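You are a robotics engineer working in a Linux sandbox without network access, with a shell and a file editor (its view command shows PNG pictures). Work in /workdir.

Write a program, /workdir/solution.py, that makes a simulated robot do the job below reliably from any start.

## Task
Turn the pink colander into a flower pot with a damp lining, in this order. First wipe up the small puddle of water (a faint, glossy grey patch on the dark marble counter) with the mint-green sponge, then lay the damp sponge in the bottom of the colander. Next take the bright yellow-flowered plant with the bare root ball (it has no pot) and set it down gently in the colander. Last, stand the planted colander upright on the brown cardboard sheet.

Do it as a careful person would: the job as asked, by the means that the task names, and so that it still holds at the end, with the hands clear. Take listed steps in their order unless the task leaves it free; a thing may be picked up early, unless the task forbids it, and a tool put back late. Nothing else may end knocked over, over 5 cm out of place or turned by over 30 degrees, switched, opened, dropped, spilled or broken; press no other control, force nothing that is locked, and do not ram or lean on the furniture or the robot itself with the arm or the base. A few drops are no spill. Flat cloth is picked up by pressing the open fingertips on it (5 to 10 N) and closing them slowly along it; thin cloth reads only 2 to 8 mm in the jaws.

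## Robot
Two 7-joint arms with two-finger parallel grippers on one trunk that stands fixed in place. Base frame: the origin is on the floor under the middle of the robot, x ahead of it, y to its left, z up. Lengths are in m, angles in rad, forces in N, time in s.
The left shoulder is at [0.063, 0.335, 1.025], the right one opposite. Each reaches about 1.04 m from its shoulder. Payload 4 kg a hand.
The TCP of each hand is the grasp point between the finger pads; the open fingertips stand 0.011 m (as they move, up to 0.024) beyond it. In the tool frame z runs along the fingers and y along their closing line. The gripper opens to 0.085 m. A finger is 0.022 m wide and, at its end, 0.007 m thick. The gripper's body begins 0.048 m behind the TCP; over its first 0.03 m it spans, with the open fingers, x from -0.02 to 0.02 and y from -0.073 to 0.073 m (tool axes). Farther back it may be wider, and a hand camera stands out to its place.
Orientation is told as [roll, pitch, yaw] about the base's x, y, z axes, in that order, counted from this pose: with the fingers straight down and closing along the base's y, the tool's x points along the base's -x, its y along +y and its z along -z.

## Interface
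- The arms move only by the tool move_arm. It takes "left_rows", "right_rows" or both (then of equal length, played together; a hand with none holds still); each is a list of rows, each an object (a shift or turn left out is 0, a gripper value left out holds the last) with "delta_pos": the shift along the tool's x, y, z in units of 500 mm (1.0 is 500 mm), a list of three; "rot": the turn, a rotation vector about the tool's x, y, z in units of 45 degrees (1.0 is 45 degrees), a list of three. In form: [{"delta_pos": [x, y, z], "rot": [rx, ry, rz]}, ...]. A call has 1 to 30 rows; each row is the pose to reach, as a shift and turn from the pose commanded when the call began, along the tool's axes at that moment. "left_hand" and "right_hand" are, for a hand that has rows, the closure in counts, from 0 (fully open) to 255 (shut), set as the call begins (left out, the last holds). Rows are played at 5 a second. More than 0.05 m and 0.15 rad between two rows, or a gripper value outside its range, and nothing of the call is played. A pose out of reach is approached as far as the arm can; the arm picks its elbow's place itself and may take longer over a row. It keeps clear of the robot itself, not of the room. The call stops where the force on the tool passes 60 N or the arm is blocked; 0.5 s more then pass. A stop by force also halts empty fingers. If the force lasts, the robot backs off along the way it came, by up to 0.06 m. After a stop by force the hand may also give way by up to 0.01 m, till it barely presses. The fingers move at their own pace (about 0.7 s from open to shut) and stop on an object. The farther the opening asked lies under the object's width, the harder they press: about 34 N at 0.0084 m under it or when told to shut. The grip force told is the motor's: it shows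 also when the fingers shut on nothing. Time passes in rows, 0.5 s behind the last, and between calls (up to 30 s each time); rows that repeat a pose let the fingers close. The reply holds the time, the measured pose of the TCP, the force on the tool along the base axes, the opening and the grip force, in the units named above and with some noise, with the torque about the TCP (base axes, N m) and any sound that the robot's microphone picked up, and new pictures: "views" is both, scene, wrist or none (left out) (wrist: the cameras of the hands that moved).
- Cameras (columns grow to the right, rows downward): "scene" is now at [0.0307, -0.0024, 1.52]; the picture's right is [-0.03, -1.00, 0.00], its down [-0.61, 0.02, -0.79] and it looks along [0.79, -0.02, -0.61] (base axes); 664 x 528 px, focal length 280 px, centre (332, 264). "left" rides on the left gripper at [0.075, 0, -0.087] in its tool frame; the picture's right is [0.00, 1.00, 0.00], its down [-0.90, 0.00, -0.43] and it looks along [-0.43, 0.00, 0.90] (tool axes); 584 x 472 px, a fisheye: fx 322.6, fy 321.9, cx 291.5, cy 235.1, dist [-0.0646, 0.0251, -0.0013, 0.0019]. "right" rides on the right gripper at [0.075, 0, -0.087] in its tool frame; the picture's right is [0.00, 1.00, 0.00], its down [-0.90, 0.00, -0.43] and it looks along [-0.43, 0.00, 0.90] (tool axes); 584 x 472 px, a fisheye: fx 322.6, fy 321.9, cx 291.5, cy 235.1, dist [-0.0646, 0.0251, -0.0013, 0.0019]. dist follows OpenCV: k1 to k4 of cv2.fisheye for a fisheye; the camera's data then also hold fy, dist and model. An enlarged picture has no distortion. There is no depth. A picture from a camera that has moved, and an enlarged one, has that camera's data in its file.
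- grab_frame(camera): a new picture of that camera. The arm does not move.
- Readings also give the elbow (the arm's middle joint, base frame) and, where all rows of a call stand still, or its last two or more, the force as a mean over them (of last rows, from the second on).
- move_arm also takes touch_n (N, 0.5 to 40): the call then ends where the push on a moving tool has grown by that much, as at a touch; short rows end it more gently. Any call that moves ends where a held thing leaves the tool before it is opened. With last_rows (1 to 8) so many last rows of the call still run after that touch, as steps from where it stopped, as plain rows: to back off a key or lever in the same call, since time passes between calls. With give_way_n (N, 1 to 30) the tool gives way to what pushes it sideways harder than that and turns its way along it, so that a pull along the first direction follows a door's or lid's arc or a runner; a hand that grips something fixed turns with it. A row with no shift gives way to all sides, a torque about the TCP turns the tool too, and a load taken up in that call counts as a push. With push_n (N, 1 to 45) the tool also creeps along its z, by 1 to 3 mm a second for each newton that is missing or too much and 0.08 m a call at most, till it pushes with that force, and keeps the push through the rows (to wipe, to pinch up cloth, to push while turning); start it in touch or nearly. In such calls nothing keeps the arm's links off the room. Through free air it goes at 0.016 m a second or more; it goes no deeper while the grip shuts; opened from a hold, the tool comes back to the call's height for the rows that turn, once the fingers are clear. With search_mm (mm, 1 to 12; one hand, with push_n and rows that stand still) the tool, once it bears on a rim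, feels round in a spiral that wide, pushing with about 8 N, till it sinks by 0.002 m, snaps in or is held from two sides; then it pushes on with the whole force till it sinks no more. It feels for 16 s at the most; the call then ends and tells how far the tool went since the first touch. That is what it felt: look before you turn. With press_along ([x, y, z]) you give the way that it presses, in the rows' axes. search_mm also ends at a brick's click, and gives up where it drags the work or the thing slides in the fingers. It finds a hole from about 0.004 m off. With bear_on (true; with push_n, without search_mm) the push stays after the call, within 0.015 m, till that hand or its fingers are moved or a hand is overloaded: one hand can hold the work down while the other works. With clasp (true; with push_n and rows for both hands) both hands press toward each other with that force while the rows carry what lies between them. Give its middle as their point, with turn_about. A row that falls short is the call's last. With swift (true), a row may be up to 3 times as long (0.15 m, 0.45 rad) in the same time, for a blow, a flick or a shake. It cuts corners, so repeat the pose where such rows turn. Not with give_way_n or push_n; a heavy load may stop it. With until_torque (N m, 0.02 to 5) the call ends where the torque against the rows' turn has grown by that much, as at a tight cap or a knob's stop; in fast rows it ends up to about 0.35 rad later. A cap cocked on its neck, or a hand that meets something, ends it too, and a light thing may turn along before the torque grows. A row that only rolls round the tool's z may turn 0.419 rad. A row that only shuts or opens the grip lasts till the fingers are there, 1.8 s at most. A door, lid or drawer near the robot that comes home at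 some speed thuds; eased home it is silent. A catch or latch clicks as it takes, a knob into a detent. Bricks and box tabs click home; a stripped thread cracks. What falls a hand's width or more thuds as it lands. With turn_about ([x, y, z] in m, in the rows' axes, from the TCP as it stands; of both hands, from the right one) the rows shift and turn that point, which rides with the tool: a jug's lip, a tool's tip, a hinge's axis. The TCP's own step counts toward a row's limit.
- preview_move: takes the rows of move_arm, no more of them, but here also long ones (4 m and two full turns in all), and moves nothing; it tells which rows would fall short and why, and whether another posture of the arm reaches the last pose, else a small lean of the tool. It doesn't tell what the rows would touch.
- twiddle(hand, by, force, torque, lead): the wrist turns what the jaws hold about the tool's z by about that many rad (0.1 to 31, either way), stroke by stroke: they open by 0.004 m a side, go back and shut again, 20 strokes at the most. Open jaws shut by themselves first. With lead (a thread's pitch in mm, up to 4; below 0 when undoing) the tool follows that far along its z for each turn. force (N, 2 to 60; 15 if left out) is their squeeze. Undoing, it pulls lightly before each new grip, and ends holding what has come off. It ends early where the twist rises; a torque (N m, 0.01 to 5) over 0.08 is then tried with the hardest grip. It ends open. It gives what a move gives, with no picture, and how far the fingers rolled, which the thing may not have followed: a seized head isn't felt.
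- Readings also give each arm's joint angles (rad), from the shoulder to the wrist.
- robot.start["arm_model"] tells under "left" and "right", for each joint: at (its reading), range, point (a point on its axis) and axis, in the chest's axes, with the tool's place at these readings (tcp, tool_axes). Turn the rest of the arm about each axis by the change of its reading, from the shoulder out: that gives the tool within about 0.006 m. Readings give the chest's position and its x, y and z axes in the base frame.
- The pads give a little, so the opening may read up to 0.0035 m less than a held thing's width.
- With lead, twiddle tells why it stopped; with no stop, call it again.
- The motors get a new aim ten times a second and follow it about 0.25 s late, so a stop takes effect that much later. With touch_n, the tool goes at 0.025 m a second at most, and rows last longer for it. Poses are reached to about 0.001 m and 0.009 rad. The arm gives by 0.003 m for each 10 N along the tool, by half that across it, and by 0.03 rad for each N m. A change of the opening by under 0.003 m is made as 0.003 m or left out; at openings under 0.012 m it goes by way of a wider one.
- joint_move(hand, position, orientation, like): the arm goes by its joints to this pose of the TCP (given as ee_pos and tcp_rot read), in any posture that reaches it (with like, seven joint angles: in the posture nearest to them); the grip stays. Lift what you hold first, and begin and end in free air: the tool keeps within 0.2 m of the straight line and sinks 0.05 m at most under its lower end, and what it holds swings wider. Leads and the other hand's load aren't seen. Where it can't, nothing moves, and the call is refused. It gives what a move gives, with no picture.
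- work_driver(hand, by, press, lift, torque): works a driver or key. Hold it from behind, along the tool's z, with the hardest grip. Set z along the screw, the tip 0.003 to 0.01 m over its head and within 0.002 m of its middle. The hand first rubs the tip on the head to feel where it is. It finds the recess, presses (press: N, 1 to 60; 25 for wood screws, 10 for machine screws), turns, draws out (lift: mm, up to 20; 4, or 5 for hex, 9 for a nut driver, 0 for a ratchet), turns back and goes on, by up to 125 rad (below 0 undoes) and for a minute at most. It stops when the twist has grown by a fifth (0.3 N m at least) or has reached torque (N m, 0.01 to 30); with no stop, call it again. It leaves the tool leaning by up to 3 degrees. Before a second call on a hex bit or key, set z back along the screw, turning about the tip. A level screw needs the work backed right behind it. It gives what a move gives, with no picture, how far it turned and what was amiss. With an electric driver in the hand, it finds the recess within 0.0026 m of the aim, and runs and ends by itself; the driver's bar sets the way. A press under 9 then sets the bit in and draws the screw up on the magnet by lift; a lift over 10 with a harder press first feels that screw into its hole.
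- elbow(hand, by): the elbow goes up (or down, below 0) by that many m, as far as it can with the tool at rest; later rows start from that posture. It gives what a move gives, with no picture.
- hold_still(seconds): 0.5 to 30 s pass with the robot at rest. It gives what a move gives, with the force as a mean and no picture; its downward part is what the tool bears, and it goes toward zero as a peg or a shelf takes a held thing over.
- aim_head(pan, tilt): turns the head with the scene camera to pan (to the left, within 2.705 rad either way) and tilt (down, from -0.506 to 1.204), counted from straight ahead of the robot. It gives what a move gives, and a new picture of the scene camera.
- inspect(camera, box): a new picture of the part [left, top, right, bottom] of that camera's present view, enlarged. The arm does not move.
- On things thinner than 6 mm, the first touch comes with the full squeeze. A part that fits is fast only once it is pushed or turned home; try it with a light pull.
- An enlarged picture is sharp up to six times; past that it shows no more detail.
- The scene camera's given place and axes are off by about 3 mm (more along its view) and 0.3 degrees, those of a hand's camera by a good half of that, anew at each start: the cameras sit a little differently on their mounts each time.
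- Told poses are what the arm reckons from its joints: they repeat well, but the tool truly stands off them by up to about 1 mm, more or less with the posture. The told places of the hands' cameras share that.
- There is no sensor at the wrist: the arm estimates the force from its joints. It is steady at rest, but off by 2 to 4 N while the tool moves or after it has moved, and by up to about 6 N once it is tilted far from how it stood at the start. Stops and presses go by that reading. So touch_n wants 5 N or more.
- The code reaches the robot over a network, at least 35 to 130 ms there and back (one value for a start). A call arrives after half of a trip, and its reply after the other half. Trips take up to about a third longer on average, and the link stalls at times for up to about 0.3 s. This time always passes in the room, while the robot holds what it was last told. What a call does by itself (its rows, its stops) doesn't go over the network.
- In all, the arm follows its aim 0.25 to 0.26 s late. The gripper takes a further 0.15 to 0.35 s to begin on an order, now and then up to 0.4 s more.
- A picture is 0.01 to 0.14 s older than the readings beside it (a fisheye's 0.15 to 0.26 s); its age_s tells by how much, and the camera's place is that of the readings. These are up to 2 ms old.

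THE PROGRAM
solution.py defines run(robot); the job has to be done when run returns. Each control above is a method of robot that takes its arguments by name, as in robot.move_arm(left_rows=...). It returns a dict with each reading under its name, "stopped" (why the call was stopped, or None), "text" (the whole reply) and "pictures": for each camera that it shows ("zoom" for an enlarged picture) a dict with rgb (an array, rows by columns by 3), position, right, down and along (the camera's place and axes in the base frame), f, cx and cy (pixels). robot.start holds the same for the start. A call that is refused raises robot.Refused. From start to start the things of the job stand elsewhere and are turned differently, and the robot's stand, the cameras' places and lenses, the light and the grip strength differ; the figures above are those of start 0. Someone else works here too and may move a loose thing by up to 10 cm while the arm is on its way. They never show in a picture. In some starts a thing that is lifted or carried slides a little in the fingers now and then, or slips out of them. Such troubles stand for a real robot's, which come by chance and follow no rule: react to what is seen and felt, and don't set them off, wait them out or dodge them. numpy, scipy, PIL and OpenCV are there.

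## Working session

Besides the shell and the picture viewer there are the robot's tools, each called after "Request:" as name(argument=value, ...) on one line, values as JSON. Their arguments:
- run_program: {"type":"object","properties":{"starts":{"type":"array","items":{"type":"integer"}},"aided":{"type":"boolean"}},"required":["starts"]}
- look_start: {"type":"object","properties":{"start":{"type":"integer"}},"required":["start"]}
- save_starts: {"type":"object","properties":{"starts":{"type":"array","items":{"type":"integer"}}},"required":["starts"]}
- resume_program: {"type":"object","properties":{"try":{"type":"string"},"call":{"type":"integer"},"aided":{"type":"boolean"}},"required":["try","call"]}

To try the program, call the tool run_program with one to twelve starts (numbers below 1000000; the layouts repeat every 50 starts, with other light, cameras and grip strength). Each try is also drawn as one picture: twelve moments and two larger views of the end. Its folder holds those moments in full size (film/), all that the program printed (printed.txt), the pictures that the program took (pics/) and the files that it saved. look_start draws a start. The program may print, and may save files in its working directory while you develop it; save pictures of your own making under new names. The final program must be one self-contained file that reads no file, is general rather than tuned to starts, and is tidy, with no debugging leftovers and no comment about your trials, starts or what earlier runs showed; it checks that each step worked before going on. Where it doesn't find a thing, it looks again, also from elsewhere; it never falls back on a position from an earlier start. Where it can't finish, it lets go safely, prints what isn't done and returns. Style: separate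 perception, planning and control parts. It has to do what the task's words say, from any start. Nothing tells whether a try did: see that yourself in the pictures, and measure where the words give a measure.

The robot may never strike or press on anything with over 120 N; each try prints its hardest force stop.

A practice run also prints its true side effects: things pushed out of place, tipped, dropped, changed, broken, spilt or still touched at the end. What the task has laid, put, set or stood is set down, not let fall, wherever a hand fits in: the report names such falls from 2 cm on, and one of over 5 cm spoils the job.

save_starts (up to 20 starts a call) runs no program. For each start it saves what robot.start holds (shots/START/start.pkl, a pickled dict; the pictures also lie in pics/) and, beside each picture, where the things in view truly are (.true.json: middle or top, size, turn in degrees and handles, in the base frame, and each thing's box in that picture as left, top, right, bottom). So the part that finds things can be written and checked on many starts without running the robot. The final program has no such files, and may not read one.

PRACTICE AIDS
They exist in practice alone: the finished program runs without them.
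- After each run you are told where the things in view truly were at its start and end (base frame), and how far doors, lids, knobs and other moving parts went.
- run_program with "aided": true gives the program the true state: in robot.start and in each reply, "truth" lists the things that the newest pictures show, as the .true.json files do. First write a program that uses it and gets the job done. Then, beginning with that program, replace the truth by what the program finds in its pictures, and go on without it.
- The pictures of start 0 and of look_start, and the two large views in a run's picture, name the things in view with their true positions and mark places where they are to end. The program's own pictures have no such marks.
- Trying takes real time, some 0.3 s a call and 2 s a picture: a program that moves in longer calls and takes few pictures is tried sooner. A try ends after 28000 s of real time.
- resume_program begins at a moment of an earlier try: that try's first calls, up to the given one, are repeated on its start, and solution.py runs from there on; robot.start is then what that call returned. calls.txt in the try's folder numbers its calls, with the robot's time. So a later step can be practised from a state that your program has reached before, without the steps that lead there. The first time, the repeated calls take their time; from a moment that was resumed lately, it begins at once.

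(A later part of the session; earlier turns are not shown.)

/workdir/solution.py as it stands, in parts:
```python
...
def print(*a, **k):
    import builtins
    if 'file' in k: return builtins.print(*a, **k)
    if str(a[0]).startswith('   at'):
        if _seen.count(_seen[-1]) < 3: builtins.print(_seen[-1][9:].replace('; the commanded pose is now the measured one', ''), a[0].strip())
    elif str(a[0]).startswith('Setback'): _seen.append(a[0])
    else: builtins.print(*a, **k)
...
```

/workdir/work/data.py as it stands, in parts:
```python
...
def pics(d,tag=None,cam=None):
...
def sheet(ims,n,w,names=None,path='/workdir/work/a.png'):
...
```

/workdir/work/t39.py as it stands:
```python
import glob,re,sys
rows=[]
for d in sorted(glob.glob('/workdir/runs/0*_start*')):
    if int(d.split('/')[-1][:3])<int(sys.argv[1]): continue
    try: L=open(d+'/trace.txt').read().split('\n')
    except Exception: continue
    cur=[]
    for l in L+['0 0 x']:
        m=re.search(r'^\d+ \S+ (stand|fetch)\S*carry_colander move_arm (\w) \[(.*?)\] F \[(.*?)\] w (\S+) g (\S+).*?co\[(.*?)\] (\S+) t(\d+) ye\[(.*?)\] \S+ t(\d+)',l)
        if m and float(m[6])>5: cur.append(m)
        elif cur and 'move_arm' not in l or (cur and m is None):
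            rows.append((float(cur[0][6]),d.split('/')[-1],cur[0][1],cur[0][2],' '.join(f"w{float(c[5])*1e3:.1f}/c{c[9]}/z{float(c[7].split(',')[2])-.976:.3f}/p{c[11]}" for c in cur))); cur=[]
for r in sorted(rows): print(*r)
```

```bash
cd /workdir/work; cat tr.py; python tr.py 068 49 1 160 | cut -c1-250
```

```text
import sys,glob,re
# tr.py run start from to
d=glob.glob(f'/workdir/runs/{sys.argv[1]}_start{sys.argv[2]}')[0]
a=int(sys.argv[3]);b=int(sys.argv[4]) if len(sys.argv)>4 else 999
for l in open(d+'/trace.txt'):
    if l.startswith("slide"): continue
    n=int(l.split()[0])
    if a<=n<=b and ('move_arm' in l or 'joint_move' in l or 'elbow' in l):
        l=l.replace('move_arm ','').replace(', ',' ')
        l=re.sub(r'(?<![0-9])0\.','.',l)
        l=re.sub(r'stopped in row (\d+) \(\w+ hand\):',r'r\1',l)
        print(l.strip()[:250])
8 359.7 locate_plant.search.inspect_plant joint_move r [.571 -.3011 1.2793] F [.9 -1.2 -2.5] w .0851 g .0 q [-.5 .3 -.0 1.2 -1.0 1.6 1.5] | co[.536 -.045 .976] 166.0 t0 ye[.53 -.03 1.08] 65.0 t5
10 364.7 locate_plant.search.inspect_plant joint_move r [.2189 -.6866 1.2801] F [.8 .1 -.2] w .0851 g .0 q [-1.2 -.1 -.0 1.2 -.0 1.6 .0] | co[.536 -.045 .976] 166.0 t0 ye[.53 -.03 1.08] 65.0 t5
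11 367.5 stand.carry_colander l [.2187 .6865 1.28] F [1.8 -1.9 -.3] w .0452 g .0 q [-1.1 -.1 .1 1.2 -.0 1.6 .0] | co[.536 -.045 .976] 166.0 t0 ye[.53 -.03 1.08] 65.0 t5
12 370.2 stand.carry_colander joint_move l [.4529 .4488 1.2635] F [2.1 .1 .7] w .0452 g .0 q [-.4 -.1 .0 1.4 -.2 1.4 -.3] | co[.536 -.045 .976] 166.0 t0 ye[.53 -.03 1.08] 65.0 t5
13 372.9 stand.carry_colander joint_move l [.4731 .0906 1.1184] F [2.4 -.3 -.5] w .0452 g .1 q [.3 .2 -.0 1.5 -.3 1.2 -.7] | co[.536 -.045 .976] 166.0 t0 ye[.53 -.03 1.08] 65.0 t5
15 374.9 stand.carry_colander l [.4829 .0694 1.0632] F [1.5 .3 1.8] w .0452 g .1 q [.4 .2 -.0 1.6 -.3 1.0 -.7] | co[.536 -.045 .976] 166.0 t0 ye[.53 -.03 1.08] 65.0 t5
16 378.4 stand.carry_colander l [.4924 .0479 1.0077] F [2.4 .7 .1] w .0452 g .0 q [.4 .3 -.1 1.7 -.3 .9 -.7] | co[.536 -.045 .976] 166.0 t0 ye[.53 -.03 1.08] 65.0 t5
17 380.6 stand.carry_colander l [.4929 .0487 1.0076] F [2.5 .2 .3] w .0043 g 31.0 q [.4 .3 -.0 1.7 -.3 .9 -.7] | co[.534 -.046 .977] 164.0 t1 ye[.526 -.029 1.081] 64.0 t4
18 382.0 stand.carry_colander l [.4921 .048 1.0164] F [2.3 -.2 -7.2] w .0049 g 30.7 q [.4 .3 -.0 1.7 -.3 .9 -.7] | co[.533 -.046 .986] 164.0 t2 ye[.524 -.03 1.09] 63.0 t4
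19 383.7 stand.carry_colander l [.4933 .0485 1.0265] F [2.4 -.2 -7.5] w .0049 g 31.1 q [.4 .3 -.1 1.7 -.3 .9 -.7] | co[.535 -.046 .999] 164.0 t2 ye[.525 -.028 1.102] 63.0 t4
20 386.6 stand.carry_colander l [.4928 .0472 1.0431] F [2.7 -.7 -6.2] w .0049 g 30.5 q [.4 .3 -.0 1.6 -.3 .9 -.7] | co[.534 -.048 1.015] 164.0 t2 ye[.524 -.029 1.118] 63.0 t4
21 390.0 stand.carry_colander l [.5905 .0704 1.0421] F [1.7 .0 -6.0] w .0112 g 29.8 q [.4 .4 .1 1.4 -.3 1.0 -.9] | co[.651 -.008 .997] 178.0 t7 ye[.744 .006 1.069] -7.0 t41
22 394.1 stand.carry_colander l [.6923 .0932 1.0485] F [3.1 .3 -7.0] w .0072 g 31.6 q [.4 .5 .1 1.3 -.3 .7 -1.1] | co[.776 .028 1.03] -168.0 t8 ye[.849 .076 1.11] -2.0 t34
23 398.2 stand.carry_colander l [.791 .1145 1.0451] F [2.3 .5 -6.5] w .0043 g 30.4 q [.4 .8 .3 .8 -.3 1.1 -1.4] | co[.888 .075 1.022] -154.0 t6 ye[.948 .14 1.098] 14.0 t36
24 400.9 stand.carry_colander.set_colander_down l [.791 .1138 1.0096] F [3.0 .2 -5.4] w .004 g 30.3 q [.4 .8 .3 .9 -.3 1.0 -1.4] | co[.888 .074 .987] -154.0 t6 ye[.948 .14 1.063] 14.0 t36
25 403.6 stand.carry_colander.set_colander_down l [.7912 .1136 1.0092] F [3.4 .4 -.1] w .04 g .0 q [.4 .8 .3 .9 -.3 1.0 -1.4] | co[.888 .072 .98] -158.0 t0 ye[.959 .12 1.054] 7.0 t37
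26 405.9 stand.carry_colander.set_colander_down l [.7554 .1248 1.0806] F [1.7 -.8 1.2] w .04 g .0 q [.4 .7 .3 .9 -.3 1.1 -1.4] | co[.888 .072 .98] -158.0 t0 ye[.959 .12 1.054] 7.0 t37
27 408.8 survey.clear_hands joint_move l [.5027 .5419 1.3659] F [4.9 -1.7 1.1] w .04 g .1 q [-.3 .0 .2 1.1 -.1 1.3 -.7] |
28 411.6 survey.clear_hands joint_move l [.2185 .6867 1.2802] F [1.5 -.9 -.8] w .04 g .0 q [-1.0 -.1 .1 1.2 .0 1.6 .0] |
29 413.8 survey.clear_hands l [.2185 .6868 1.2802] F [.9 -.7 -.4] w .0851 g .0 q [-1.0 -.1 .1 1.2 .0 1.6 -.0] |
35 421.7 locate_plant.search.inspect_plant joint_move l [.7212 .3574 1.2795] F [3.0 .2 3.4] w .0851 g .0 q [-.4 .6 -.0 .7 -.9 1.5 1.2] | co[.888 .072 .98] -158.0 t0 ye[.959 .12 1.054] 7.0 t37
37 425.9 locate_plant.search.inspect_plant joint_move l [.2185 .6863 1.2803] F [2.3 -1.5 -1.0] w .0851 g .0 q [-1.1 -.1 .1 1.2 .0 1.6 .0] | co[.888 .072 .98] -158.0 t0 ye[.959 .12 1.054] 7.0 t37
43 434.5 locate_plant.search.inspect_plant joint_move l [.7221 .3562 1.2798] F [2.5 1.2 1.0] w .0851 g .0 q [-.4 .6 -.1 .7 -.9 1.5 1.2] | co[.888 .072 .98] -158.0 t0 ye[.959 .12 1.054] 7.0 t37
45 438.6 locate_plant.search.inspect_plant joint_move l [.2181 .6864 1.2802] F [1.5 -1.4 -.2] w .0851 g .0 q [-1.1 -.1 .1 1.2 -.0 1.6 .0] | co[.888 .072 .98] -158.0 t0 ye[.959 .12 1.054] 7.0 t37
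46 441.6 fetch.carry_colander l [.2186 .6866 1.2801] F [1.6 -1.3 -.4] w .0452 g .2 q [-1.1 -.0 .1 1.2 -.0 1.6 .0] | co[.888 .072 .98] -158.0 t0 ye[.959 .12 1.054] 7.0 t37
47 444.4 fetch.carry_colander joint_move l [.5379 .5485 1.3142] F [2.3 -1.9 -.4] w .0452 g .0 q [-.4 .2 .0 .9 -.1 1.5 -.7] | co[.888 .072 .98] -158.0 t0 ye[.959 .12 1.054] 7.0 t37
48 447.3 fetch.carry_colander joint_move l [.7455 .1389 1.1211] F [3.1 -.1 -1.2] w .0452 g .0 q [.2 .8 -.0 .6 -.1 1.4 -1.4] | co[.888 .072 .98] -158.0 t0 ye[.959 .12 1.054] 7.0 t37
50 449.5 fetch.carry_colander l [.7759 .1282 1.0666] F [1.0 -.1 1.2] w .0452 g .0 q [.2 .8 -.0 .6 -.1 1.3 -1.4] | co[.888 .072 .98] -158.0 t0 ye[.959 .12 1.054] 7.0 t37
51 453.1 fetch.carry_colander l [.7969 .1178 1.0109] F [1.6 .5 .8] w .0452 g .0 q [.2 .9 -.0 .6 -.1 1.2 -1.3] | co[.888 .072 .98] -158.0 t0 ye[.959 .12 1.054] 7.0 t37
52 455.2 fetch.carry_colander l [.7967 .1182 1.0106] F [4.0 .0 .5] w .0043 g 31.0 q [.2 .9 -.0 .6 -.1 1.2 -1.3] | co[.886 .069 .98] -160.0 t0 ye[.96 .111 1.054] 4.0 t37
53 456.4 fetch.carry_colander l [.7953 .1182 1.0154] F [1.9 .6 -8.4] w .0043 g 30.2 q [.2 .9 -.0 .5 -.1 1.3 -1.4] | co[.884 .069 .982] -160.0 t1 ye[.959 .108 1.057] 4.0 t37
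54 459.1 fetch.carry_colander l [.7979 .1178 1.034] F [2.3 .1 -7.5] w .0043 g 30.6 q [.2 .9 -.0 .6 -.1 1.2 -1.3] | co[.887 .068 1.005] -160.0 t2 ye[.96 .109 1.082] 3.0 t36
55 460.9 fetch.carry_colander l [.797 .1178 1.0445] F [2.8 2.0 -5.6] w .0043 g 30.4 q [.2 .9 -.0 .5 -.1 1.3 -1.4] | co[.886 .069 1.014] -160.0 t1 ye[.96 .108 1.089] 4.0 t36
56 465.0 fetch.carry_colander l [.685 .0859 1.0437] F [3.2 -.6 -6.6] w .0043 g 30.2 q [.3 .6 -.0 1.1 -.1 1.0 -1.4] | co[.77 .03 1.013] -164.0 t1 ye[.847 .065 1.088] .0 t37
57 468.5 fetch.carry_colander l [.5669 .0513 1.0434] F [3.1 .2 -7.7] w .0036 g 30.0 q [.4 .4 -.1 1.5 -.0 .9 -1.4] | co[.648 -.011 1.012] -170.0 t1 ye[.728 .017 1.087] -7.0 t37
58 471.9 fetch.carry_colander l [.455 .0191 1.0422] F [3.7 -2.0 -6.7] w .0036 g 29.5 q [.6 .2 -.1 1.7 .0 .8 -1.6] | co[.533 -.049 1.011] -173.0 t1 ye[.614 -.025 1.086] -10.0 t37
59 474.4 fetch.carry_colander.set_colander_down l [.4551 .0191 1.008] F [3.0 -1.2 -1.6] w .0036 g 29.5 q [.6 .2 -.1 1.8 .0 .7 -1.6] | co[.533 -.049 .977] -173.0 t1 ye[.614 -.025 1.052] -10.0 t37
60 477.1 fetch.carry_colander.set_colander_down l [.455 .019 1.0065] F [4.4 .5 1.7] w .04 g .1 q [.6 .2 -.1 1.8 .0 .7 -1.6] | co[.533 -.05 .976] -173.0 t0 ye[.615 -.027 1.051] -10.0 t37
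61 479.5 fetch.carry_colander.set_colander_down l [.4306 .0385 1.0799] F [3.8 2.0 -.5] w .04 g .1 q [.6 .1 -.1 1.7 .0 .9 -1.6] | co[.533 -.05 .976] -173.0 t0 ye[.615 -.027 1.051] -10.0 t37
62 482.7 survey.clear_hands joint_move l [.4302 .4202 1.3075] F [2.5 -2.4 .1] w .04 g .0 q [-.3 -.3 -.0 1.5 .0 1.2 -.8] |
63 485.8 survey.clear_hands joint_move l [.2182 .6861 1.2805] F [2.0 -1.8 -.3] w .04 g .1 q [-1.1 -.1 .0 1.2 .0 1.6 .0] |
64 487.9 survey.clear_hands l [.2186 .6863 1.2801] F [1.8 -1.5 -.4] w .0851 g .0 q [-1.1 -.1 .0 1.2 .0 1.6 .0] |
70 496.4 locate_plant.search.inspect_plant joint_move r [.6291 -.2946 1.2801] F [.5 .2 -2.8] w .0851 g .0 q [-.4 .4 -.0 1.0 -.9 1.5 1.4] | co[.533 -.05 .976] -173.0 t0 ye[.615 -.027 1.051] -10.0 t37
72 501.1 locate_plant.search.inspect_plant joint_move r [.2187 -.686 1.2799] F [.2 -1.4 -.8] w .0851 g .0 q [-1.1 -.1 .1 1.2 .0 1.6 .0] | co[.533 -.05 .976] -173.0 t0 ye[.615 -.027 1.051] -10.0 t37
73 508.8 raise_plant.take_plant joint_move r [.3499 -.4316 1.4331] F [1.3 -1.2 .3] w .0851 g .1 q [-.2 -.3 .1 1.1 .1 1.6 -.3] | co[.533 -.05 .976] -173.0 t0 ye[.615 -.027 1.051] -10.0 t37
74 511.9 raise_plant.take_plant joint_move r [.5113 -.0427 1.173] F [.7 -1.4 -.9] w .0851 g .1 q [.6 .4 -.0 .9 .2 1.6 -.7] | co[.533 -.05 .976] -173.0 t0 ye[.615 -.027 1.051] -10.0 t37
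76 514.3 raise_plant.take_plant r [.5405 -.0381 1.0613] F [2.2 .8 -.4] w .0851 g .1 q [.6 .5 .0 1.2 .1 1.3 -.7] | co[.533 -.05 .976] -173.0 t0 ye[.615 -.027 1.051] -10.0 t37
78 517.3 retreat r [.5276 -.0378 1.16] F [.8 -1.1 -2.4] w .0851 g .1 q [.6 .5 .0 .9 .1 1.6 -.7] | co[.533 -.05 .976] -173.0 t0 ye[.615 -.027 1.051] -10.0 t37
79 520.3 survey.clear_hands joint_move r [.4333 -.4519 1.3629] F [3.0 -.1 -.6] w .0851 g .1 q [-.2 -.1 .0 1.1 .1 1.6 -.3] |
80 523.4 survey.clear_hands joint_move r [.2186 -.6867 1.2794] F [.1 -.2 -1.6] w .0851 g .0 q [-1.1 -.1 .1 1.2 .0 1.6 -.0] |
86 531.9 locate_plant.search.inspect_plant joint_move r [.63 -.2949 1.2801] F [.7 -.9 -2.4] w .0851 g .2 q [-.4 .4 -.0 1.0 -.9 1.5 1.4] | co[.533 -.05 .976] -173.0 t0 ye[.615 -.027 1.051] -10.0 t37
88 536.6 locate_plant.search.inspect_plant joint_move r [.2179 -.686 1.2801] F [.0 .6 -1.5] w .0851 g .0 q [-1.2 -.0 -.1 1.2 -.0 1.6 .0] | co[.533 -.05 .976] -173.0 t0 ye[.615 -.027 1.051] -10.0 t37
89 544.1 raise_plant.take_plant joint_move r [.3522 -.426 1.4317] F [1.5 .3 -1.2] w .0851 g .0 q [-.3 -.3 -.0 1.1 .1 1.6 -.3] | co[.533 -.05 .976] -173.0 t0 ye[.615 -.027 1.051] -10.0 t37
90 547.4 raise_plant.take_plant joint_move r [.5091 -.0435 1.1719] F [2.9 .2 -1.0] w .0851 g .0 q [.7 .4 -.0 1.0 .2 1.6 -.7] | co[.533 -.05 .976] -173.0 t0 ye[.615 -.027 1.051] -10.0 t37
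92 549.8 raise_plant.take_plant r [.5423 -.0373 1.0674] F [1.3 -.7 -.8] w .0851 g .1 q [.6 .5 .0 1.2 .2 1.3 -.7] | co[.533 -.05 .976] -173.0 t0 ye[.615 -.027 1.051] -10.0 t37
94 552.7 retreat r [.5282 -.0361 1.1659] F [-.2 .7 -1.6] w .0851 g .0 q [.7 .5 .0 .9 .2 1.6 -.7] | co[.533 -.05 .976] -173.0 t0 ye[.615 -.027 1.051] -10.0 t37
95 555.8 survey.clear_hands joint_move r [.3602 -.4343 1.4365] F [2.8 -1.2 -.3] w .0851 g .0 q [-.2 -.3 .0 1.1 .1 1.6 -.4] |
96 559.0 survey.clear_hands joint_move r [.2185 -.6864 1.2802] F [-1.0 -.4 -1.6] w .0851 g .0 q [-1.1 -.1 .1 1.2 .0 1.6 -.0] |
102 567.4 locate_plant.search.inspect_plant joint_move r [.63 -.294 1.2799] F [1.4 -1.7 -2.3] w .0851 g .1 q [-.4 .4 -.0 1.0 -.9 1.5 1.4] | co[.533 -.05 .976] -173.0 t0 ye[.615 -.027 1.051] -10.0 t37
104 572.1 locate_plant.search.inspect_plant joint_move r [.2186 -.6864 1.2798] F [1.5 -.7 -.3] w .0851 g .2 q [-1.2 -.0 -.0 1.2 -.0 1.6 .0] | co[.533 -.05 .976] -173.0 t0 ye[.615 -.027 1.051] -10.0 t37
105 579.6 raise_plant.take_plant joint_move r [.3516 -.4262 1.4331] F [1.0 -1.0 -1.8] w .0851 g .1 q [-.3 -.3 -.0 1.1 .1 1.6 -.3] | co[.533 -.05 .976] -173.0 t0 ye[.615 -.027 1.051] -10.0 t37
106 582.8 raise_plant.take_plant joint_move r [.5095 -.0438 1.1736] F [.8 .7 -.7] w .0851 g .1 q [.6 .4 -.0 1.0 .2 1.6 -.7] | co[.533 -.05 .976] -173.0 t0 ye[.615 -.027 1.051] -10.0 t37
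108 585.2 raise_plant.take_plant r [.5425 -.0363 1.0648] F [.1 .2 .2] w .0851 g .0 q [.6 .5 .0 1.2 .2 1.3 -.7] | co[.533 -.05 .976] -173.0 t0 ye[.615 -.027 1.051] -10.0 t37
110 586.4 raise_plant.take_plant r [.559 -.0383 1.0716] F [-.6 .6 -1.7] w .0851 g .1 q [.6 .5 -.0 1.1 .1 1.3 -.6] | co[.533 -.05 .976] -173.0 t0 ye[.615 -.027 1.051] -10.0 t37
111 590.5 raise_plant.take_plant r [.5659 -.0383 1.028] F [-2.2 -1.2 .1] w .0851 g .4 q [.6 .5 -.0 1.3 .2 1.2 -.6] | co[.537 -.051 .979] -171.0 t2 ye[.619 -.022 1.048] -8.0 t42 STOP r18 the force on the tool changed by as much as was asked; the
112 593.5 retreat r [.5519 -.0392 1.126] F [-.8 -1.0 -.8] w .0851 g .1 q [.6 .5 -.0 1.0 .1 1.4 -.6] | co[.535 -.052 .976] -170.0 t0 ye[.613 -.022 1.048] -6.0 t39
113 595.9 survey.clear_hands joint_move r [.5253 -.1569 1.3039] F [.9 1.0 .1] w .0851 g .0 q [.4 .1 .0 1.0 .1 1.5 -.5] |
114 598.6 survey.clear_hands joint_move r [.4673 -.5031 1.2917] F [2.1 -.5 -.4] w .0851 g .0 q [-.1 .0 .2 1.1 .0 1.5 -.2] |
115 601.8 survey.clear_hands joint_move r [.2189 -.6861 1.2796] F [1.7 -.1 -1.1] w .0851 g .0 q [-1.0 -.1 .1 1.2 .0 1.6 -.0] |
121 611.1 locate_plant.search.inspect_plant joint_move r [.6198 -.291 1.2802] F [1.7 -.6 -2.9] w .0851 g .1 q [-.4 .4 -.0 1.1 -.9 1.5 1.4] | co[.535 -.052 .976] -170.0 t0 ye[.613 -.022 1.048] -6.0 t39
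123 615.9 locate_plant.search.inspect_plant joint_move r [.2181 -.6869 1.2803] F [.3 -2.0 -1.6] w .0851 g .2 q [-1.0 -.1 .1 1.2 .0 1.6 -.0] | co[.535 -.052 .976] -170.0 t0 ye[.613 -.022 1.048] -6.0 t39
124 623.7 raise_plant.take_plant joint_move r [.352 -.4365 1.4274] F [1.2 .5 -.7] w .0851 g .1 q [-.2 -.3 .1 1.1 .1 1.5 -.3] | co[.535 -.052 .976] -170.0 t0 ye[.613 -.022 1.048] -6.0 t39
125 626.5 raise_plant.take_plant joint_move r [.5082 -.0398 1.1644] F [1.5 -.9 -.7] w .0851 g .0 q [.6 .4 -.0 1.0 .2 1.5 -.6] | co[.535 -.052 .976] -170.0 t0 ye[.613 -.022 1.048] -6.0 t39
127 629.0 raise_plant.take_plant r [.5418 -.0417 1.0547] F [1.3 -1.1 -1.4] w .0851 g .1 q [.6 .4 -.0 1.3 .1 1.2 -.4] | co[.535 -.052 .976] -170.0 t0 ye[.613 -.022 1.048] -6.0 t39
129 630.2 raise_plant.take_plant r [.5377 -.0397 1.0305] F [-.7 -.6 -.5] w .0851 g .0 q [.5 .4 -.1 1.4 .1 1.1 -.3] | co[.535 -.052 .976] -170.0 t0 ye[.613 -.022 1.048] -6.0 t39
130 634.4 raise_plant.take_plant r [.5483 -.0373 .984] F [1.1 -2.8 -.8] w .0851 g .4 q [.6 .5 -.1 1.5 .1 .9 -.4] | co[.538 -.05 .976] -170.0 t0 ye[.615 -.018 1.048] -4.0 t39 STOP r18 the force on the tool changed by as much as was asked; the
131 637.2 retreat r [.532 -.0422 1.0816] F [1.1 .9 -1.3] w .0851 g .1 q [.6 .4 -.1 1.3 .1 1.2 -.3] | co[.538 -.05 .976] -170.0 t0 ye[.615 -.018 1.048] -4.0 t39
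132 640.2 survey.clear_hands joint_move r [.3609 -.4303 1.2604] F [1.5 -.4 -.3] w .0851 g .2 q [-.3 -.3 -.0 1.6 .1 1.4 -.2] |
133 643.2 survey.clear_hands joint_move r [.2185 -.6867 1.2799] F [1.2 .3 -2.6] w .0851 g .1 q [-1.1 -.1 .0 1.2 .0 1.6 .0] |
139 651.8 locate_plant.search.inspect_plant joint_move r [.6153 -.2781 1.2799] F [.4 -.8 -.8] w .0851 g .1 q [-.4 .4 -.0 1.1 -.9 1.5 1.4] | co[.538 -.05 .976] -170.0 t0 ye[.615 -.018 1.048] -4.0 t39
141 656.5 locate_plant.search.inspect_plant joint_move r [.2185 -.6864 1.28] F [1.0 1.5 -.7] w .0851 g .1 q [-1.2 -.0 -.0 1.2 -.0 1.6 .0] | co[.538 -.05 .976] -170.0 t0 ye[.615 -.018 1.048] -4.0 t39
142 664.6 raise_plant.take_plant joint_move r [.3573 -.427 1.43] F [3.1 -.3 .3] w .0851 g .0 q [-.3 -.3 -.0 1.1 .1 1.5 -.3] | co[.538 -.05 .976] -170.0 t0 ye[.615 -.018 1.048] -4.0 t39
143 667.7 raise_plant.take_plant joint_move r [.5127 -.0376 1.1637] F [.6 .8 -.7] w .0851 g .1 q [.7 .4 -.0 1.0 .2 1.5 -.6] | co[.538 -.05 .976] -170.0 t0 ye[.615 -.018 1.048] -4.0 t39
145 670.3 raise_plant.take_plant r [.5459 -.0351 1.0555] F [.1 -.3 -1.9] w .0851 g .1 q [.6 .5 -.0 1.2 .2 1.2 -.6] | co[.538 -.05 .976] -170.0 t0 ye[.615 -.018 1.048] -4.0 t39
147 671.7 raise_plant.take_plant r [.542 -.0249 1.0633] F [.2 .3 -2.1] w .0851 g .1 q [.7 .5 .1 1.2 .2 1.3 -.9] | co[.538 -.05 .976] -170.0 t0 ye[.615 -.018 1.048] -4.0 t39
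148 676.7 raise_plant.take_plant r [.5688 -.0294 1.0085] F [.2 1.6 .2] w .0851 g .0 q [.7 .6 .1 1.2 .2 1.2 -.9] | co[.54 -.046 .976] -173.0 t0 ye[.621 -.019 1.051] -9.0 t44
149 678.4 raise_plant.take_plant.grip_ball r [.5683 -.0299 1.0087] F [-.3 1.5 -.3] w .0821 g 33.0 q [.7 .6 .1 1.2 .2 1.2 -.8] | co[.54 -.045 .976] -174.0 t0 ye[.621 -.019 1.051] -8.0 t43
150 679.8 raise_plant.take_plant.grip_ball r [.5682 -.03 1.0085] F [.0 .4 -.2] w .0821 g 20.3 q [.7 .6 .1 1.2 .2 1.2 -.9] | co[.54 -.045 .976] -174.0 t0 ye[.621 -.019 1.051] -8.0 t43
152 681.0 raise_plant.take_plant r [.5689 -.0304 1.0201] F [-.1 .7 -3.5] w .0821 g 19.5 q [.7 .6 .1 1.2 .2 1.2 -.8] | co[.54 -.045 .976] -174.0 t0 ye[.623 -.02 1.061] -8.0 t45
153 683.6 raise_plant.take_plant r [.5678 -.0296 1.1387] F [.3 -1.6 -4.0] w .0821 g 19.8 q [.7 .6 .1 .8 .2 1.6 -.8] | co[.54 -.045 .976] -174.0 t0 ye[.621 -.019 1.18] -8.0 t44
154 685.1 raise_plant joint_move r [.57 .0211 1.2104] F [.4 .5 -4.2] w .0821 g 20.0 q [.7 .4 .0 .9 .1 1.3 -.7] | co[.54 -.045 .976] -174.0 t0 ye[.612 .032 1.263] 10.0 t33
155 691.7 raise_plant joint_move r [.5774 .2979 1.1294] F [1.7 .6 -6.4] w .0821 g 19.6 q [1.0 .7 .0 1.6 -.4 -.7 .3] | co[.54 -.045 .976] -174.0 t0 ye[.546 .297 1.191] 42.0 t29
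156 694.1 raise_plant.put_plant_down r [.5784 .2978 1.0431] F [2.7 1.0 -4.1] w .0808 g 18.4 q [1.0 .9 .0 1.6 -.4 -.9 .2] | co[.54 -.045 .976] -174.0 t0 ye[.548 .296 1.107] 39.0 t31
158 696.3 raise_plant.put_plant_down.put_down r [.5774 .298 .9935] F [1.1 .5 -4.6] w .0808 g 18.8 q [1.0 .8 .0 1.6 -.5 -.6 .3] | co[.54 -.045 .976] -174.0 t0 ye[.558 .305 1.061] 39.0 t18
159 699.3 raise_plant.put_plant_down.put_down r [.5787 .2981 .9579] F [2.5 -.2 -2.7] w .0808 g 18.4 q [1.0 .9 .0 1.6 -.5 -.7 .3] | co[.54 -.045 .976] -174.0 t0 ye[.562 .308 1.026] 39.0 t15 STOP r12 the force on the tool changed by as much as was aske
160 700.8 raise_plant.put_plant_down.put_down.let_go r [.5774 .298 .958] F [2.6 -.6 -2.2] w .0851 g .0 q [1.0 .9 .0 1.6 -.5 -.7 .3] | co[.54 -.045 .976] -174.0 t0 ye[.589 .328 1.024] 42.0 t2
```

```bash
cd /workdir/work; python t39.py 20 | cut -c1-230 | awk '{print}' | tail -n 130
```

```text
16.0 063_start52 stand l w3.2/c2/z0.002/p6 w4.7/c2/z0.002/p3 w5.8/c1/z0.022/p6 w5.8/c2/z0.034/p6 w6.5/c1/z0.033/p5 w6.5/c2/z0.035/p6 w8.6/c3/z0.007/p3
16.3 065_start52 stand l w3.2/c2/z0.002/p6 w4.7/c2/z0.002/p3 w6.1/c2/z0.022/p6 w6.1/c2/z0.037/p7 w6.1/c2/z0.067/p7 w11.5/c23/z0.026/p56 w14.0/c4/z0.052/p38 w14.0/c3/z0.023/p38 w14.0/c3/z0.024/p38 w16.6/c8/z0.010/p44 w16.6/c14/z0.0
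16.4 066_start52 stand l w3.2/c1/z0.002/p6 w4.3/c1/z0.002/p3 w6.5/c1/z0.018/p3 w6.5/c2/z0.034/p5 w6.5/c2/z0.064/p5 w11.5/c23/z0.022/p56 w13.3/c1/z0.065/p34 w13.3/c3/z0.048/p31 w13.3/c3/z0.047/p31 w13.7/c3/z0.050/p31 w13.7/c3/z0.05
16.6 055_start52 stand l w3.6/c0/z0.004/p3 w6.1/c2/z0.021/p1 w6.1/c3/z0.013/p1
16.9 064_start2 stand l w3.2/c2/z0.002/p6 w4.8/c1/z0.002/p2 w5.6/c2/z0.024/p4 w5.6/c2/z0.036/p4 w5.6/c2/z0.067/p4 w9.6/c21/z0.027/p52 w11.6/c1/z0.062/p32 w11.6/c1/z0.034/p31 w11.6/c1/z0.035/p31 w11.6/c1/z0.037/p30 w11.6/c1/z0.038/
17.0 051_start2 stand l w3.2/c2/z0.002/p7 w5.2/c1/z0.014/p0 w5.2/c1/z0.017/p1 w5.2/c2/z0.013/p1
17.1 063_start2 stand l w3.2/c1/z0.002/p5 w4.8/c1/z0.002/p2 w5.2/c3/z0.024/p8 w5.2/c2/z0.035/p8 w5.2/c2/z0.037/p8 w5.2/c2/z0.035/p8 w5.2/c2/z0.022/p8
17.2 064_start2 stand l w3.2/c2/z0.002/p4 w4.4/c1/z0.002/p1 w5.2/c1/z0.023/p4 w5.2/c2/z0.037/p4 w5.2/c2/z0.038/p4 w5.2/c2/z0.037/p4 w5.2/c2/z0.039/p4
17.5 055_start52 stand l w4.3/c1/z0.001/p5 w6.1/c1/z0.016/p3 w7.9/c4/z0.009/p10 w8.6/c5/z0.010/p8
17.6 065_start52 fetch l w4.3/c1/z0.002/p37 w6.1/c2/z0.003/p39 w11.9/c6/z0.011/p43 w11.9/c1/z0.035/p37 w11.9/c1/z0.034/p37 w11.9/c1/z0.031/p37 w13.3/c2/z0.024/p39
17.7 066_start52 fetch l w4.7/c0/z0.004/p36 w6.8/c2/z0.006/p38 w11.5/c6/z0.016/p41 w11.5/c1/z0.043/p36 w12.2/c1/z0.042/p36 w12.2/c2/z0.044/p36 w13.0/c1/z0.042/p36
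17.9 065_start52 stand l w4.7/c1/z0.005/p5 w6.1/c1/z0.006/p3 w11.5/c6/z0.011/p44 w14.4/c1/z0.032/p37 w14.4/c1/z0.031/p37 w14.4/c2/z0.030/p37 w14.4/c2/z0.029/p37
18.1 045_start2 stand l w3.2/c1/z0.001/p4 w5.2/c1/z0.014/p1 w5.2/c1/z0.017/p2 w5.2/c2/z0.014/p2
18.2 065_start52 stand l w4.7/c1/z0.001/p4 w6.1/c1/z0.002/p3 w6.5/c3/z0.024/p6 w6.8/c2/z0.037/p5 w7.2/c2/z0.036/p5 w7.6/c1/z0.037/p5 w7.9/c1/z0.039/p5
18.4 055_start54 stand l w3.2/c1/z0.002/p7 w4.8/c1/z0.017/p6 w4.8/c1/z0.018/p6 w4.8/c1/z0.017/p6
18.6 043_start2 stand l w4.8/c1/z0.002/p2 w5.6/c1/z0.019/p2 w5.6/c1/z0.021/p2 w6.0/c0/z0.017/p2
18.7 054_start62 stand l w3.9/c1/z0.001/p7 w5.3/c1/z0.014/p8 w5.6/c1/z0.019/p8
19.3 064_start2 fetch l w4.8/c0/z0.004/p32 w5.6/c3/z0.007/p34 w11.2/c7/z0.014/p39 w11.6/c0/z0.041/p31 w11.6/c1/z0.040/p31 w11.6/c1/z0.039/p31 w11.6/c1/z0.039/p31
19.4 046_start25 stand l w4.6/c1/z0.001/p3 w5.6/c1/z0.019/p3 w5.9/c1/z0.019/p3 w5.9/c1/z0.017/p4
19.6 050_start25 stand l w4.9/c0/z0.000/p4 w5.3/c1/z0.020/p4 w5.6/c1/z0.021/p4 w5.6/c0/z0.020/p4
20.0 063_start62 stand l w4.5/c0/z0.001/p4 w5.3/c1/z0.004/p5 w5.6/c2/z0.024/p3 w5.6/c2/z0.035/p3 w5.9/c1/z0.036/p3 w5.9/c1/z0.035/p3 w5.9/c2/z0.023/p3
20.2 063_start25 stand l w4.9/c1/z0.001/p4 w5.3/c1/z0.008/p3 w5.3/c2/z0.021/p4 w5.3/c1/z0.035/p4 w5.6/c1/z0.035/p3 w5.6/c1/z0.036/p3 w5.6/c1/z0.025/p4
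20.2 063_start54 stand l w4.8/c1/z0.002/p7 w4.8/c1/z0.004/p7 w5.2/c3/z0.024/p8 w5.2/c2/z0.035/p8 w5.2/c2/z0.036/p8 w5.2/c2/z0.035/p7 w5.2/c2/z0.023/p7
20.3 050_start26 stand l w4.8/c1/z0.001/p3 w5.4/c1/z0.020/p3 w6.1/c1/z0.021/p3
20.9 050_start11 stand l w4.5/c1/z0.001/p3 w4.8/c2/z0.021/p4 w5.8/c1/z0.019/p3
21.0 050_start29 stand r w3.2/c1/z0.001/p4 w3.5/c2/z0.021/p4 w3.5/c2/z0.022/p4
21.0 062_start33 stand l w3.5/c0/z0.001/p9 w4.1/c1/z0.022/p7
21.1 062_start33 stand l w9.2/c6/z0.010/p58 w8.9/c6/z0.010/p58
21.2 040_start11 stand l w4.8/c0/z0.000/p4 w5.1/c2/z0.022/p5 w5.8/c1/z0.019/p5
21.6 063_start33 stand l w4.3/c1/z0.001/p5 w4.3/c2/z0.012/p6 w4.3/c2/z0.020/p6 w4.3/c1/z0.034/p6 w4.3/c1/z0.036/p6 w4.3/c1/z0.035/p6 w4.3/c1/z0.022/p6
21.8 055_start55 stand r w3.5/c0/z0.000/p2 w3.5/c2/z0.020/p0 w3.5/c1/z0.024/p1
22.0 050_start20 stand l w3.1/c1/z0.001/p6 w3.6/c2/z0.021/p5 w5.3/c1/z0.017/p7
22.1 045_start13 stand l w3.6/c1/z0.001/p4 w3.6/c2/z0.022/p3 w3.6/c2/z0.020/p3
22.4 060_start112 stand l w4.4/c0/z0.000/p4 w4.7/c1/z0.019/p3 w4.4/c1/z0.013/p3 w4.4/c1/z0.011/p4
22.5 055_start55 stand r w4.3/c1/z0.005/p1 w4.3/c1/z0.022/p2 w4.3/c1/z0.020/p2
22.6 046_start22 stand l w4.9/c1/z0.001/p5 w4.9/c1/z0.019/p5 w4.9/c1/z0.023/p5
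22.8 046_start20 stand l w3.6/c1/z0.001/p5 w4.1/c1/z0.020/p6 w4.1/c1/z0.018/p6
23.0 056_start112 stand l w4.7/c1/z0.001/p1 w4.7/c2/z0.020/p2 w4.7/c1/z0.025/p2 w4.7/c1/z0.020/p1
24.3 046_start18 stand r w3.6/c1/z0.001/p6 w3.6/c2/z0.021/p7 w3.6/c1/z0.020/p7
24.3 050_start21 stand l w3.5/c0/z0.001/p11 w3.5/c2/z0.022/p12 w3.5/c1/z0.022/p12
25.0 054_start70 stand l w5.6/c0/z0.000/p4 w5.6/c1/z0.022/p4 w5.6/c1/z0.019/p4
25.4 055_start66 stand l w4.6/c1/z0.001/p5 w4.9/c1/z0.021/p5 w4.9/c2/z0.024/p5 w4.9/c1/z0.020/p5
25.7 046_start21 stand l w4.7/c0/z0.000/p4 w4.7/c1/z0.022/p5 w4.7/c0/z0.021/p4
25.9 054_start75 stand l w4.8/c1/z0.001/p2 w4.8/c2/z0.021/p3 w4.8/c2/z0.024/p3 w4.8/c2/z0.021/p3
26.2 045_start15 stand l w4.0/c1/z0.002/p5 w4.0/c2/z0.019/p4 w3.2/c2/z0.021/p5
26.7 060_start108 stand l w4.0/c1/z0.001/p8 w4.0/c1/z0.021/p8 w3.6/c2/z0.022/p8 w3.6/c1/z0.021/p8
27.2 054_start63 stand l w4.1/c0/z0.000/p2 w4.3/c1/z0.020/p2 w4.3/c1/z0.020/p2
27.5 055_start59 stand l w4.3/c1/z0.001/p3 w4.3/c2/z0.020/p3 w4.3/c2/z0.020/p4 w4.3/c1/z0.021/p2
28.3 045_start6 stand l w4.6/c1/z0.001/p2 w4.6/c2/z0.022/p1 w4.6/c2/z0.023/p1
28.3 051_start6 stand l w4.6/c1/z0.001/p2 w4.9/c2/z0.021/p2 w4.9/c1/z0.024/p2
28.8 054_start60 stand l w4.9/c1/z0.001/p4 w4.9/c2/z0.023/p4 w4.9/c2/z0.024/p4 w4.9/c1/z0.022/p4
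29.0 046_start28 stand l w3.6/c1/z0.002/p2 w3.6/c1/z0.019/p2 w3.6/c2/z0.020/p2
29.9 054_start67 stand r w3.9/c0/z0.000/p5 w3.9/c1/z0.022/p6 w4.5/c1/z0.022/p6
30.1 043_start0 stand l w3.6/c1/z0.001/p4 w3.6/c2/z0.020/p4 w3.6/c1/z0.018/p4
30.2 045_start5 stand r w3.6/c0/z0.000/p4 w3.6/c2/z0.022/p5 w3.6/c1/z0.020/p5
30.2 050_start3 fetch l w3.1/c1/z0.005/p6 w3.1/c3/z0.025/p6 w3.1/c2/z0.019/p5
30.2 051_start0 stand l w3.2/c0/z0.001/p4 w3.6/c2/z0.021/p4 w3.6/c1/z0.024/p5 w3.6/c1/z0.022/p4
30.2 053_start5 stand r w3.6/c0/z0.001/p5 w3.6/c2/z0.022/p6 w3.6/c1/z0.023/p6
30.3 045_start0 stand l w3.2/c0/z0.001/p5 w3.2/c2/z0.022/p4 w3.2/c2/z0.022/p4 w3.2/c1/z0.021/p4
30.4 068_start49 stand l w3.6/c1/z0.001/p3 w4.0/c1/z0.005/p4 w3.2/c3/z0.027/p6 w3.2/c2/z0.037/p5 w3.2/c2/z0.037/p5 w3.2/c1/z0.038/p4 w3.2/c1/z0.040/p4
30.7 050_start12 stand l w4.4/c1/z0.001/p2 w4.4/c2/z0.022/p2 w4.4/c2/z0.024/p2
31.0 043_start0 fetch l w4.0/c1/z0.004/p4 w4.0/c1/z0.019/p4 w4.0/c1/z0.019/p4
31.0 068_start49 fetch l w4.3/c0/z0.004/p37 w4.3/c1/z0.006/p37 w4.3/c2/z0.029/p36 w4.3/c1/z0.038/p36 w4.3/c1/z0.037/p37 w3.6/c1/z0.036/p37 w3.6/c1/z0.035/p37
31.0 068_start49 stand l w4.3/c1/z0.001/p4 w4.9/c2/z0.010/p4 w4.9/c2/z0.023/p4 w4.9/c2/z0.039/p4 w11.2/c7/z0.021/p41 w7.2/c8/z0.054/p34 w4.3/c6/z0.046/p36
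31.1 050_start14 fetch l w3.5/c0/z0.004/p42 w3.5/c2/z0.025/p40 w3.5/c1/z0.018/p41 w3.5/c2/z0.019/p41
31.2 042_start12 stand l w4.4/c1/z0.001/p3 w4.8/c2/z0.021/p5 w3.7/c1/z0.024/p20
31.5 050_start17 stand r w3.6/c1/z0.001/p6 w3.6/c2/z0.023/p8 w3.2/c3/z0.023/p8
31.6 043_start0 stand l w4.4/c1/z0.001/p4 w4.8/c2/z0.021/p5 w4.8/c1/z0.020/p5
32.0 045_start14 stand l w4.0/c1/z0.001/p4 w4.0/c2/z0.021/p3 w4.0/c1/z0.020/p4 w4.0/c1/z0.020/p4
32.1 051_start5 fetch r w4.8/c1/z0.005/p42 w4.8/c1/z0.022/p42 w4.8/c1/z0.018/p42
32.2 050_start14 stand l w4.5/c1/z0.001/p6 w4.8/c2/z0.022/p5 w4.0/c2/z0.022/p7 w4.0/c2/z0.019/p7
32.4 046_start17 stand r w4.9/c0/z0.000/p5 w4.9/c2/z0.021/p7 w4.0/c3/z0.024/p8
32.4 051_start5 stand r w4.8/c1/z0.001/p42 w5.1/c2/z0.021/p41 w5.1/c2/z0.023/p41
32.5 050_start14 stand l w4.5/c1/z0.001/p8 w4.5/c2/z0.020/p7 w5.1/c1/z0.021/p41 w5.1/c1/z0.018/p42
32.6 055_start50 stand r w3.7/c0/z0.004/p2 w4.1/c1/z0.025/p2 w3.3/c2/z0.019/p3
32.7 045_start16 stand l w4.8/c1/z0.001/p2 w4.8/c2/z0.020/p4 w4.8/c2/z0.025/p4
32.7 051_start9 stand l w4.4/c0/z0.000/p7 w4.4/c2/z0.020/p6 w4.4/c1/z0.021/p6
32.8 060_start118 stand r w3.1/c0/z0.001/p4 w3.6/c2/z0.023/p5 w3.6/c2/z0.024/p4
32.9 045_start9 stand l w4.8/c0/z0.000/p5 w4.8/c2/z0.022/p3 w4.8/c2/z0.021/p4
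32.9 050_start3 stand l w4.8/c0/z0.000/p6 w4.8/c2/z0.023/p7 w4.8/c1/z0.021/p6
32.9 055_start58 stand l w4.7/c0/z0.001/p5 w4.7/c2/z0.023/p6 w4.7/c2/z0.022/p6
33.0 045_start1 stand l w3.4/c1/z0.001/p4 w3.4/c2/z0.021/p4 w3.4/c1/z0.019/p3
33.1 046_start23 stand r w3.2/c1/z0.002/p4 w3.2/c3/z0.022/p5 w3.2/c2/z0.020/p4
33.2 043_start1 stand l w3.0/c1/z0.001/p2 w3.4/c2/z0.020/p2 w3.4/c2/z0.022/p2
33.2 055_start50 stand r w4.1/c0/z0.000/p3 w4.4/c2/z0.021/p4 w4.4/c1/z0.020/p3
33.4 056_start101 stand l w4.0/c1/z0.001/p4 w4.3/c1/z0.020/p3 w4.3/c1/z0.020/p3
33.5 041_start3 stand l w4.8/c1/z0.001/p2 w4.8/c2/z0.021/p3 w4.3/c3/z0.023/p6
33.6 046_start24 stand r w4.3/c1/z0.001/p5 w4.3/c2/z0.022/p6 w4.8/c1/z0.020/p5
33.7 050_start3 stand l w5.3/c0/z0.000/p6 w5.3/c2/z0.022/p6 w5.3/c1/z0.023/p6
33.8 051_start1 stand l w3.0/c1/z0.001/p4 w3.0/c2/z0.021/p5 w3.0/c2/z0.023/p4
33.9 051_start8 stand l w4.0/c0/z0.000/p3 w4.0/c1/z0.021/p3 w4.0/c1/z0.019/p3 w4.0/c0/z0.021/p2
34.2 054_start64 stand l w4.9/c1/z0.001/p6 w4.9/c2/z0.022/p7 w4.9/c2/z0.023/p7 w4.9/c1/z0.021/p7
34.8 045_start8 stand l w4.0/c0/z0.000/p3 w4.5/c1/z0.021/p4 w4.5/c1/z0.023/p4 w4.5/c1/z0.019/p4
34.8 060_start104 stand l w4.8/c1/z0.001/p4 w4.8/c2/z0.020/p5 w4.8/c1/z0.021/p4 w4.8/c1/z0.022/p4
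34.8 060_start122 stand l w4.4/c1/z0.001/p2 w4.4/c2/z0.021/p3 w4.8/c1/z0.022/p2 w4.8/c1/z0.020/p2
35.0 054_start61 stand l w4.8/c1/z0.001/p5 w4.8/c2/z0.021/p5 w4.8/c2/z0.024/p7 w4.8/c1/z0.020/p6
35.2 054_start76 stand r w4.9/c0/z0.000/p4 w4.9/c1/z0.022/p4 w4.9/c1/z0.022/p4
35.6 040_start7 stand l w3.6/c1/z0.001/p3 w3.6/c2/z0.021/p4 w3.6/c2/z0.023/p4 w3.6/c1/z0.021/p3
36.4 050_start7 stand l w4.0/c1/z0.001/p2 w4.0/c2/z0.019/p1 w4.0/c1/z0.020/p1 w4.0/c1/z0.023/p1
37.7 060_start115 stand l w4.3/c0/z0.000/p5 w4.3/c2/z0.023/p3 w4.7/c2/z0.023/p4
37.8 054_start65 stand l w4.8/c0/z0.001/p3 w4.8/c2/z0.022/p2 w4.4/c2/z0.024/p2
38.4 043_start4 stand l w4.8/c1/z0.001/p4 w4.8/c2/z0.021/p5 w4.8/c2/z0.026/p5 w4.8/c1/z0.020/p4
38.8 051_start4 stand l w4.8/c0/z0.001/p3 w4.8/c2/z0.021/p5 w4.8/c2/z0.023/p4 w4.8/c1/z0.022/p4
39.1 046_start27 stand l w3.2/c1/z0.002/p13 w3.2/c3/z0.021/p15 w3.2/c2/z0.018/p14
39.3 045_start4 stand l w4.8/c1/z0.001/p2 w4.8/c2/z0.022/p4 w4.8/c2/z0.023/p3 w4.8/c1/z0.021/p3
39.3 054_start53 stand l w4.8/c0/z0.000/p4 w5.1/c2/z0.022/p3 w5.1/c1/z0.022/p3 w5.1/c1/z0.021/p3
39.3 055_start51 stand l w4.0/c1/z0.001/p5 w4.0/c2/z0.020/p6 w4.0/c1/z0.018/p6
39.4 054_start78 stand l w3.2/c1/z0.001/p6 w3.6/c2/z0.022/p4 w3.6/c2/z0.022/p5
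39.5 055_start51 stand l w3.6/c1/z0.001/p4 w3.6/c0/z0.012/p42 w3.2/c3/z0.026/p38 w3.2/c1/z0.013/p40
41.1 055_start51 fetch l w5.2/c0/z0.004/p41 w5.2/c2/z0.026/p40 w4.3/c2/z0.022/p40 w4.3/c1/z0.016/p40
41.4 046_start19 stand l w4.3/c1/z0.001/p2 w4.3/c2/z0.020/p3 w4.3/c2/z0.024/p3
42.3 040_start10 stand l w4.3/c1/z0.002/p3 w4.7/c2/z0.020/p1 w4.7/c2/z0.022/p2 w4.7/c2/z0.022/p2
42.4 055_start56 stand r w3.8/c1/z0.001/p3 w4.5/c2/z0.022/p5 w4.5/c2/z0.023/p4
42.5 050_start10 stand l w4.3/c1/z0.002/p3 w4.3/c2/z0.019/p3 w4.7/c3/z0.026/p4 w4.7/c2/z0.019/p3
43.0 055_start56 stand l w4.8/c0/z0.004/p3 w4.8/c2/z0.024/p4 w4.8/c2/z0.022/p3
```

```bash
cd /workdir/work; cat > t41.py <<'E'
import sys,numpy as np,cv2
sys.path.insert(0,'/workdir')
from data import *
import solution as S
P=[p for p in pics('/workdir/runs/'+sys.argv[1]) if p['tag'].startswith('raise_plant.take_plant') or (p['tag'].startswith('locate_plant') and p['cam']!='scene')]
print(len(P)); t=P[-1]['truth']['yellow kalanchoe']; print(t)
P=P[int(sys.argv[2]):int(sys.argv[3])]
sheet([p['rgb'] for p in P],5,390,[p['file'].split('/')[-1]+p['tag'][:12] for p in P])
E
python t41.py 068_start49 6 26; grep -l "fit_ball" t*.py
```

```text
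35
{'name': 'yellow kalanchoe', 'centre': [0.872, 0.08, 1.084], 'size': [0.104, 0.141, 0.225], 'yaw': 93.0, 'tilt': 2, 'foot_top_z': [0.968, 1.199]}
t1.py
```

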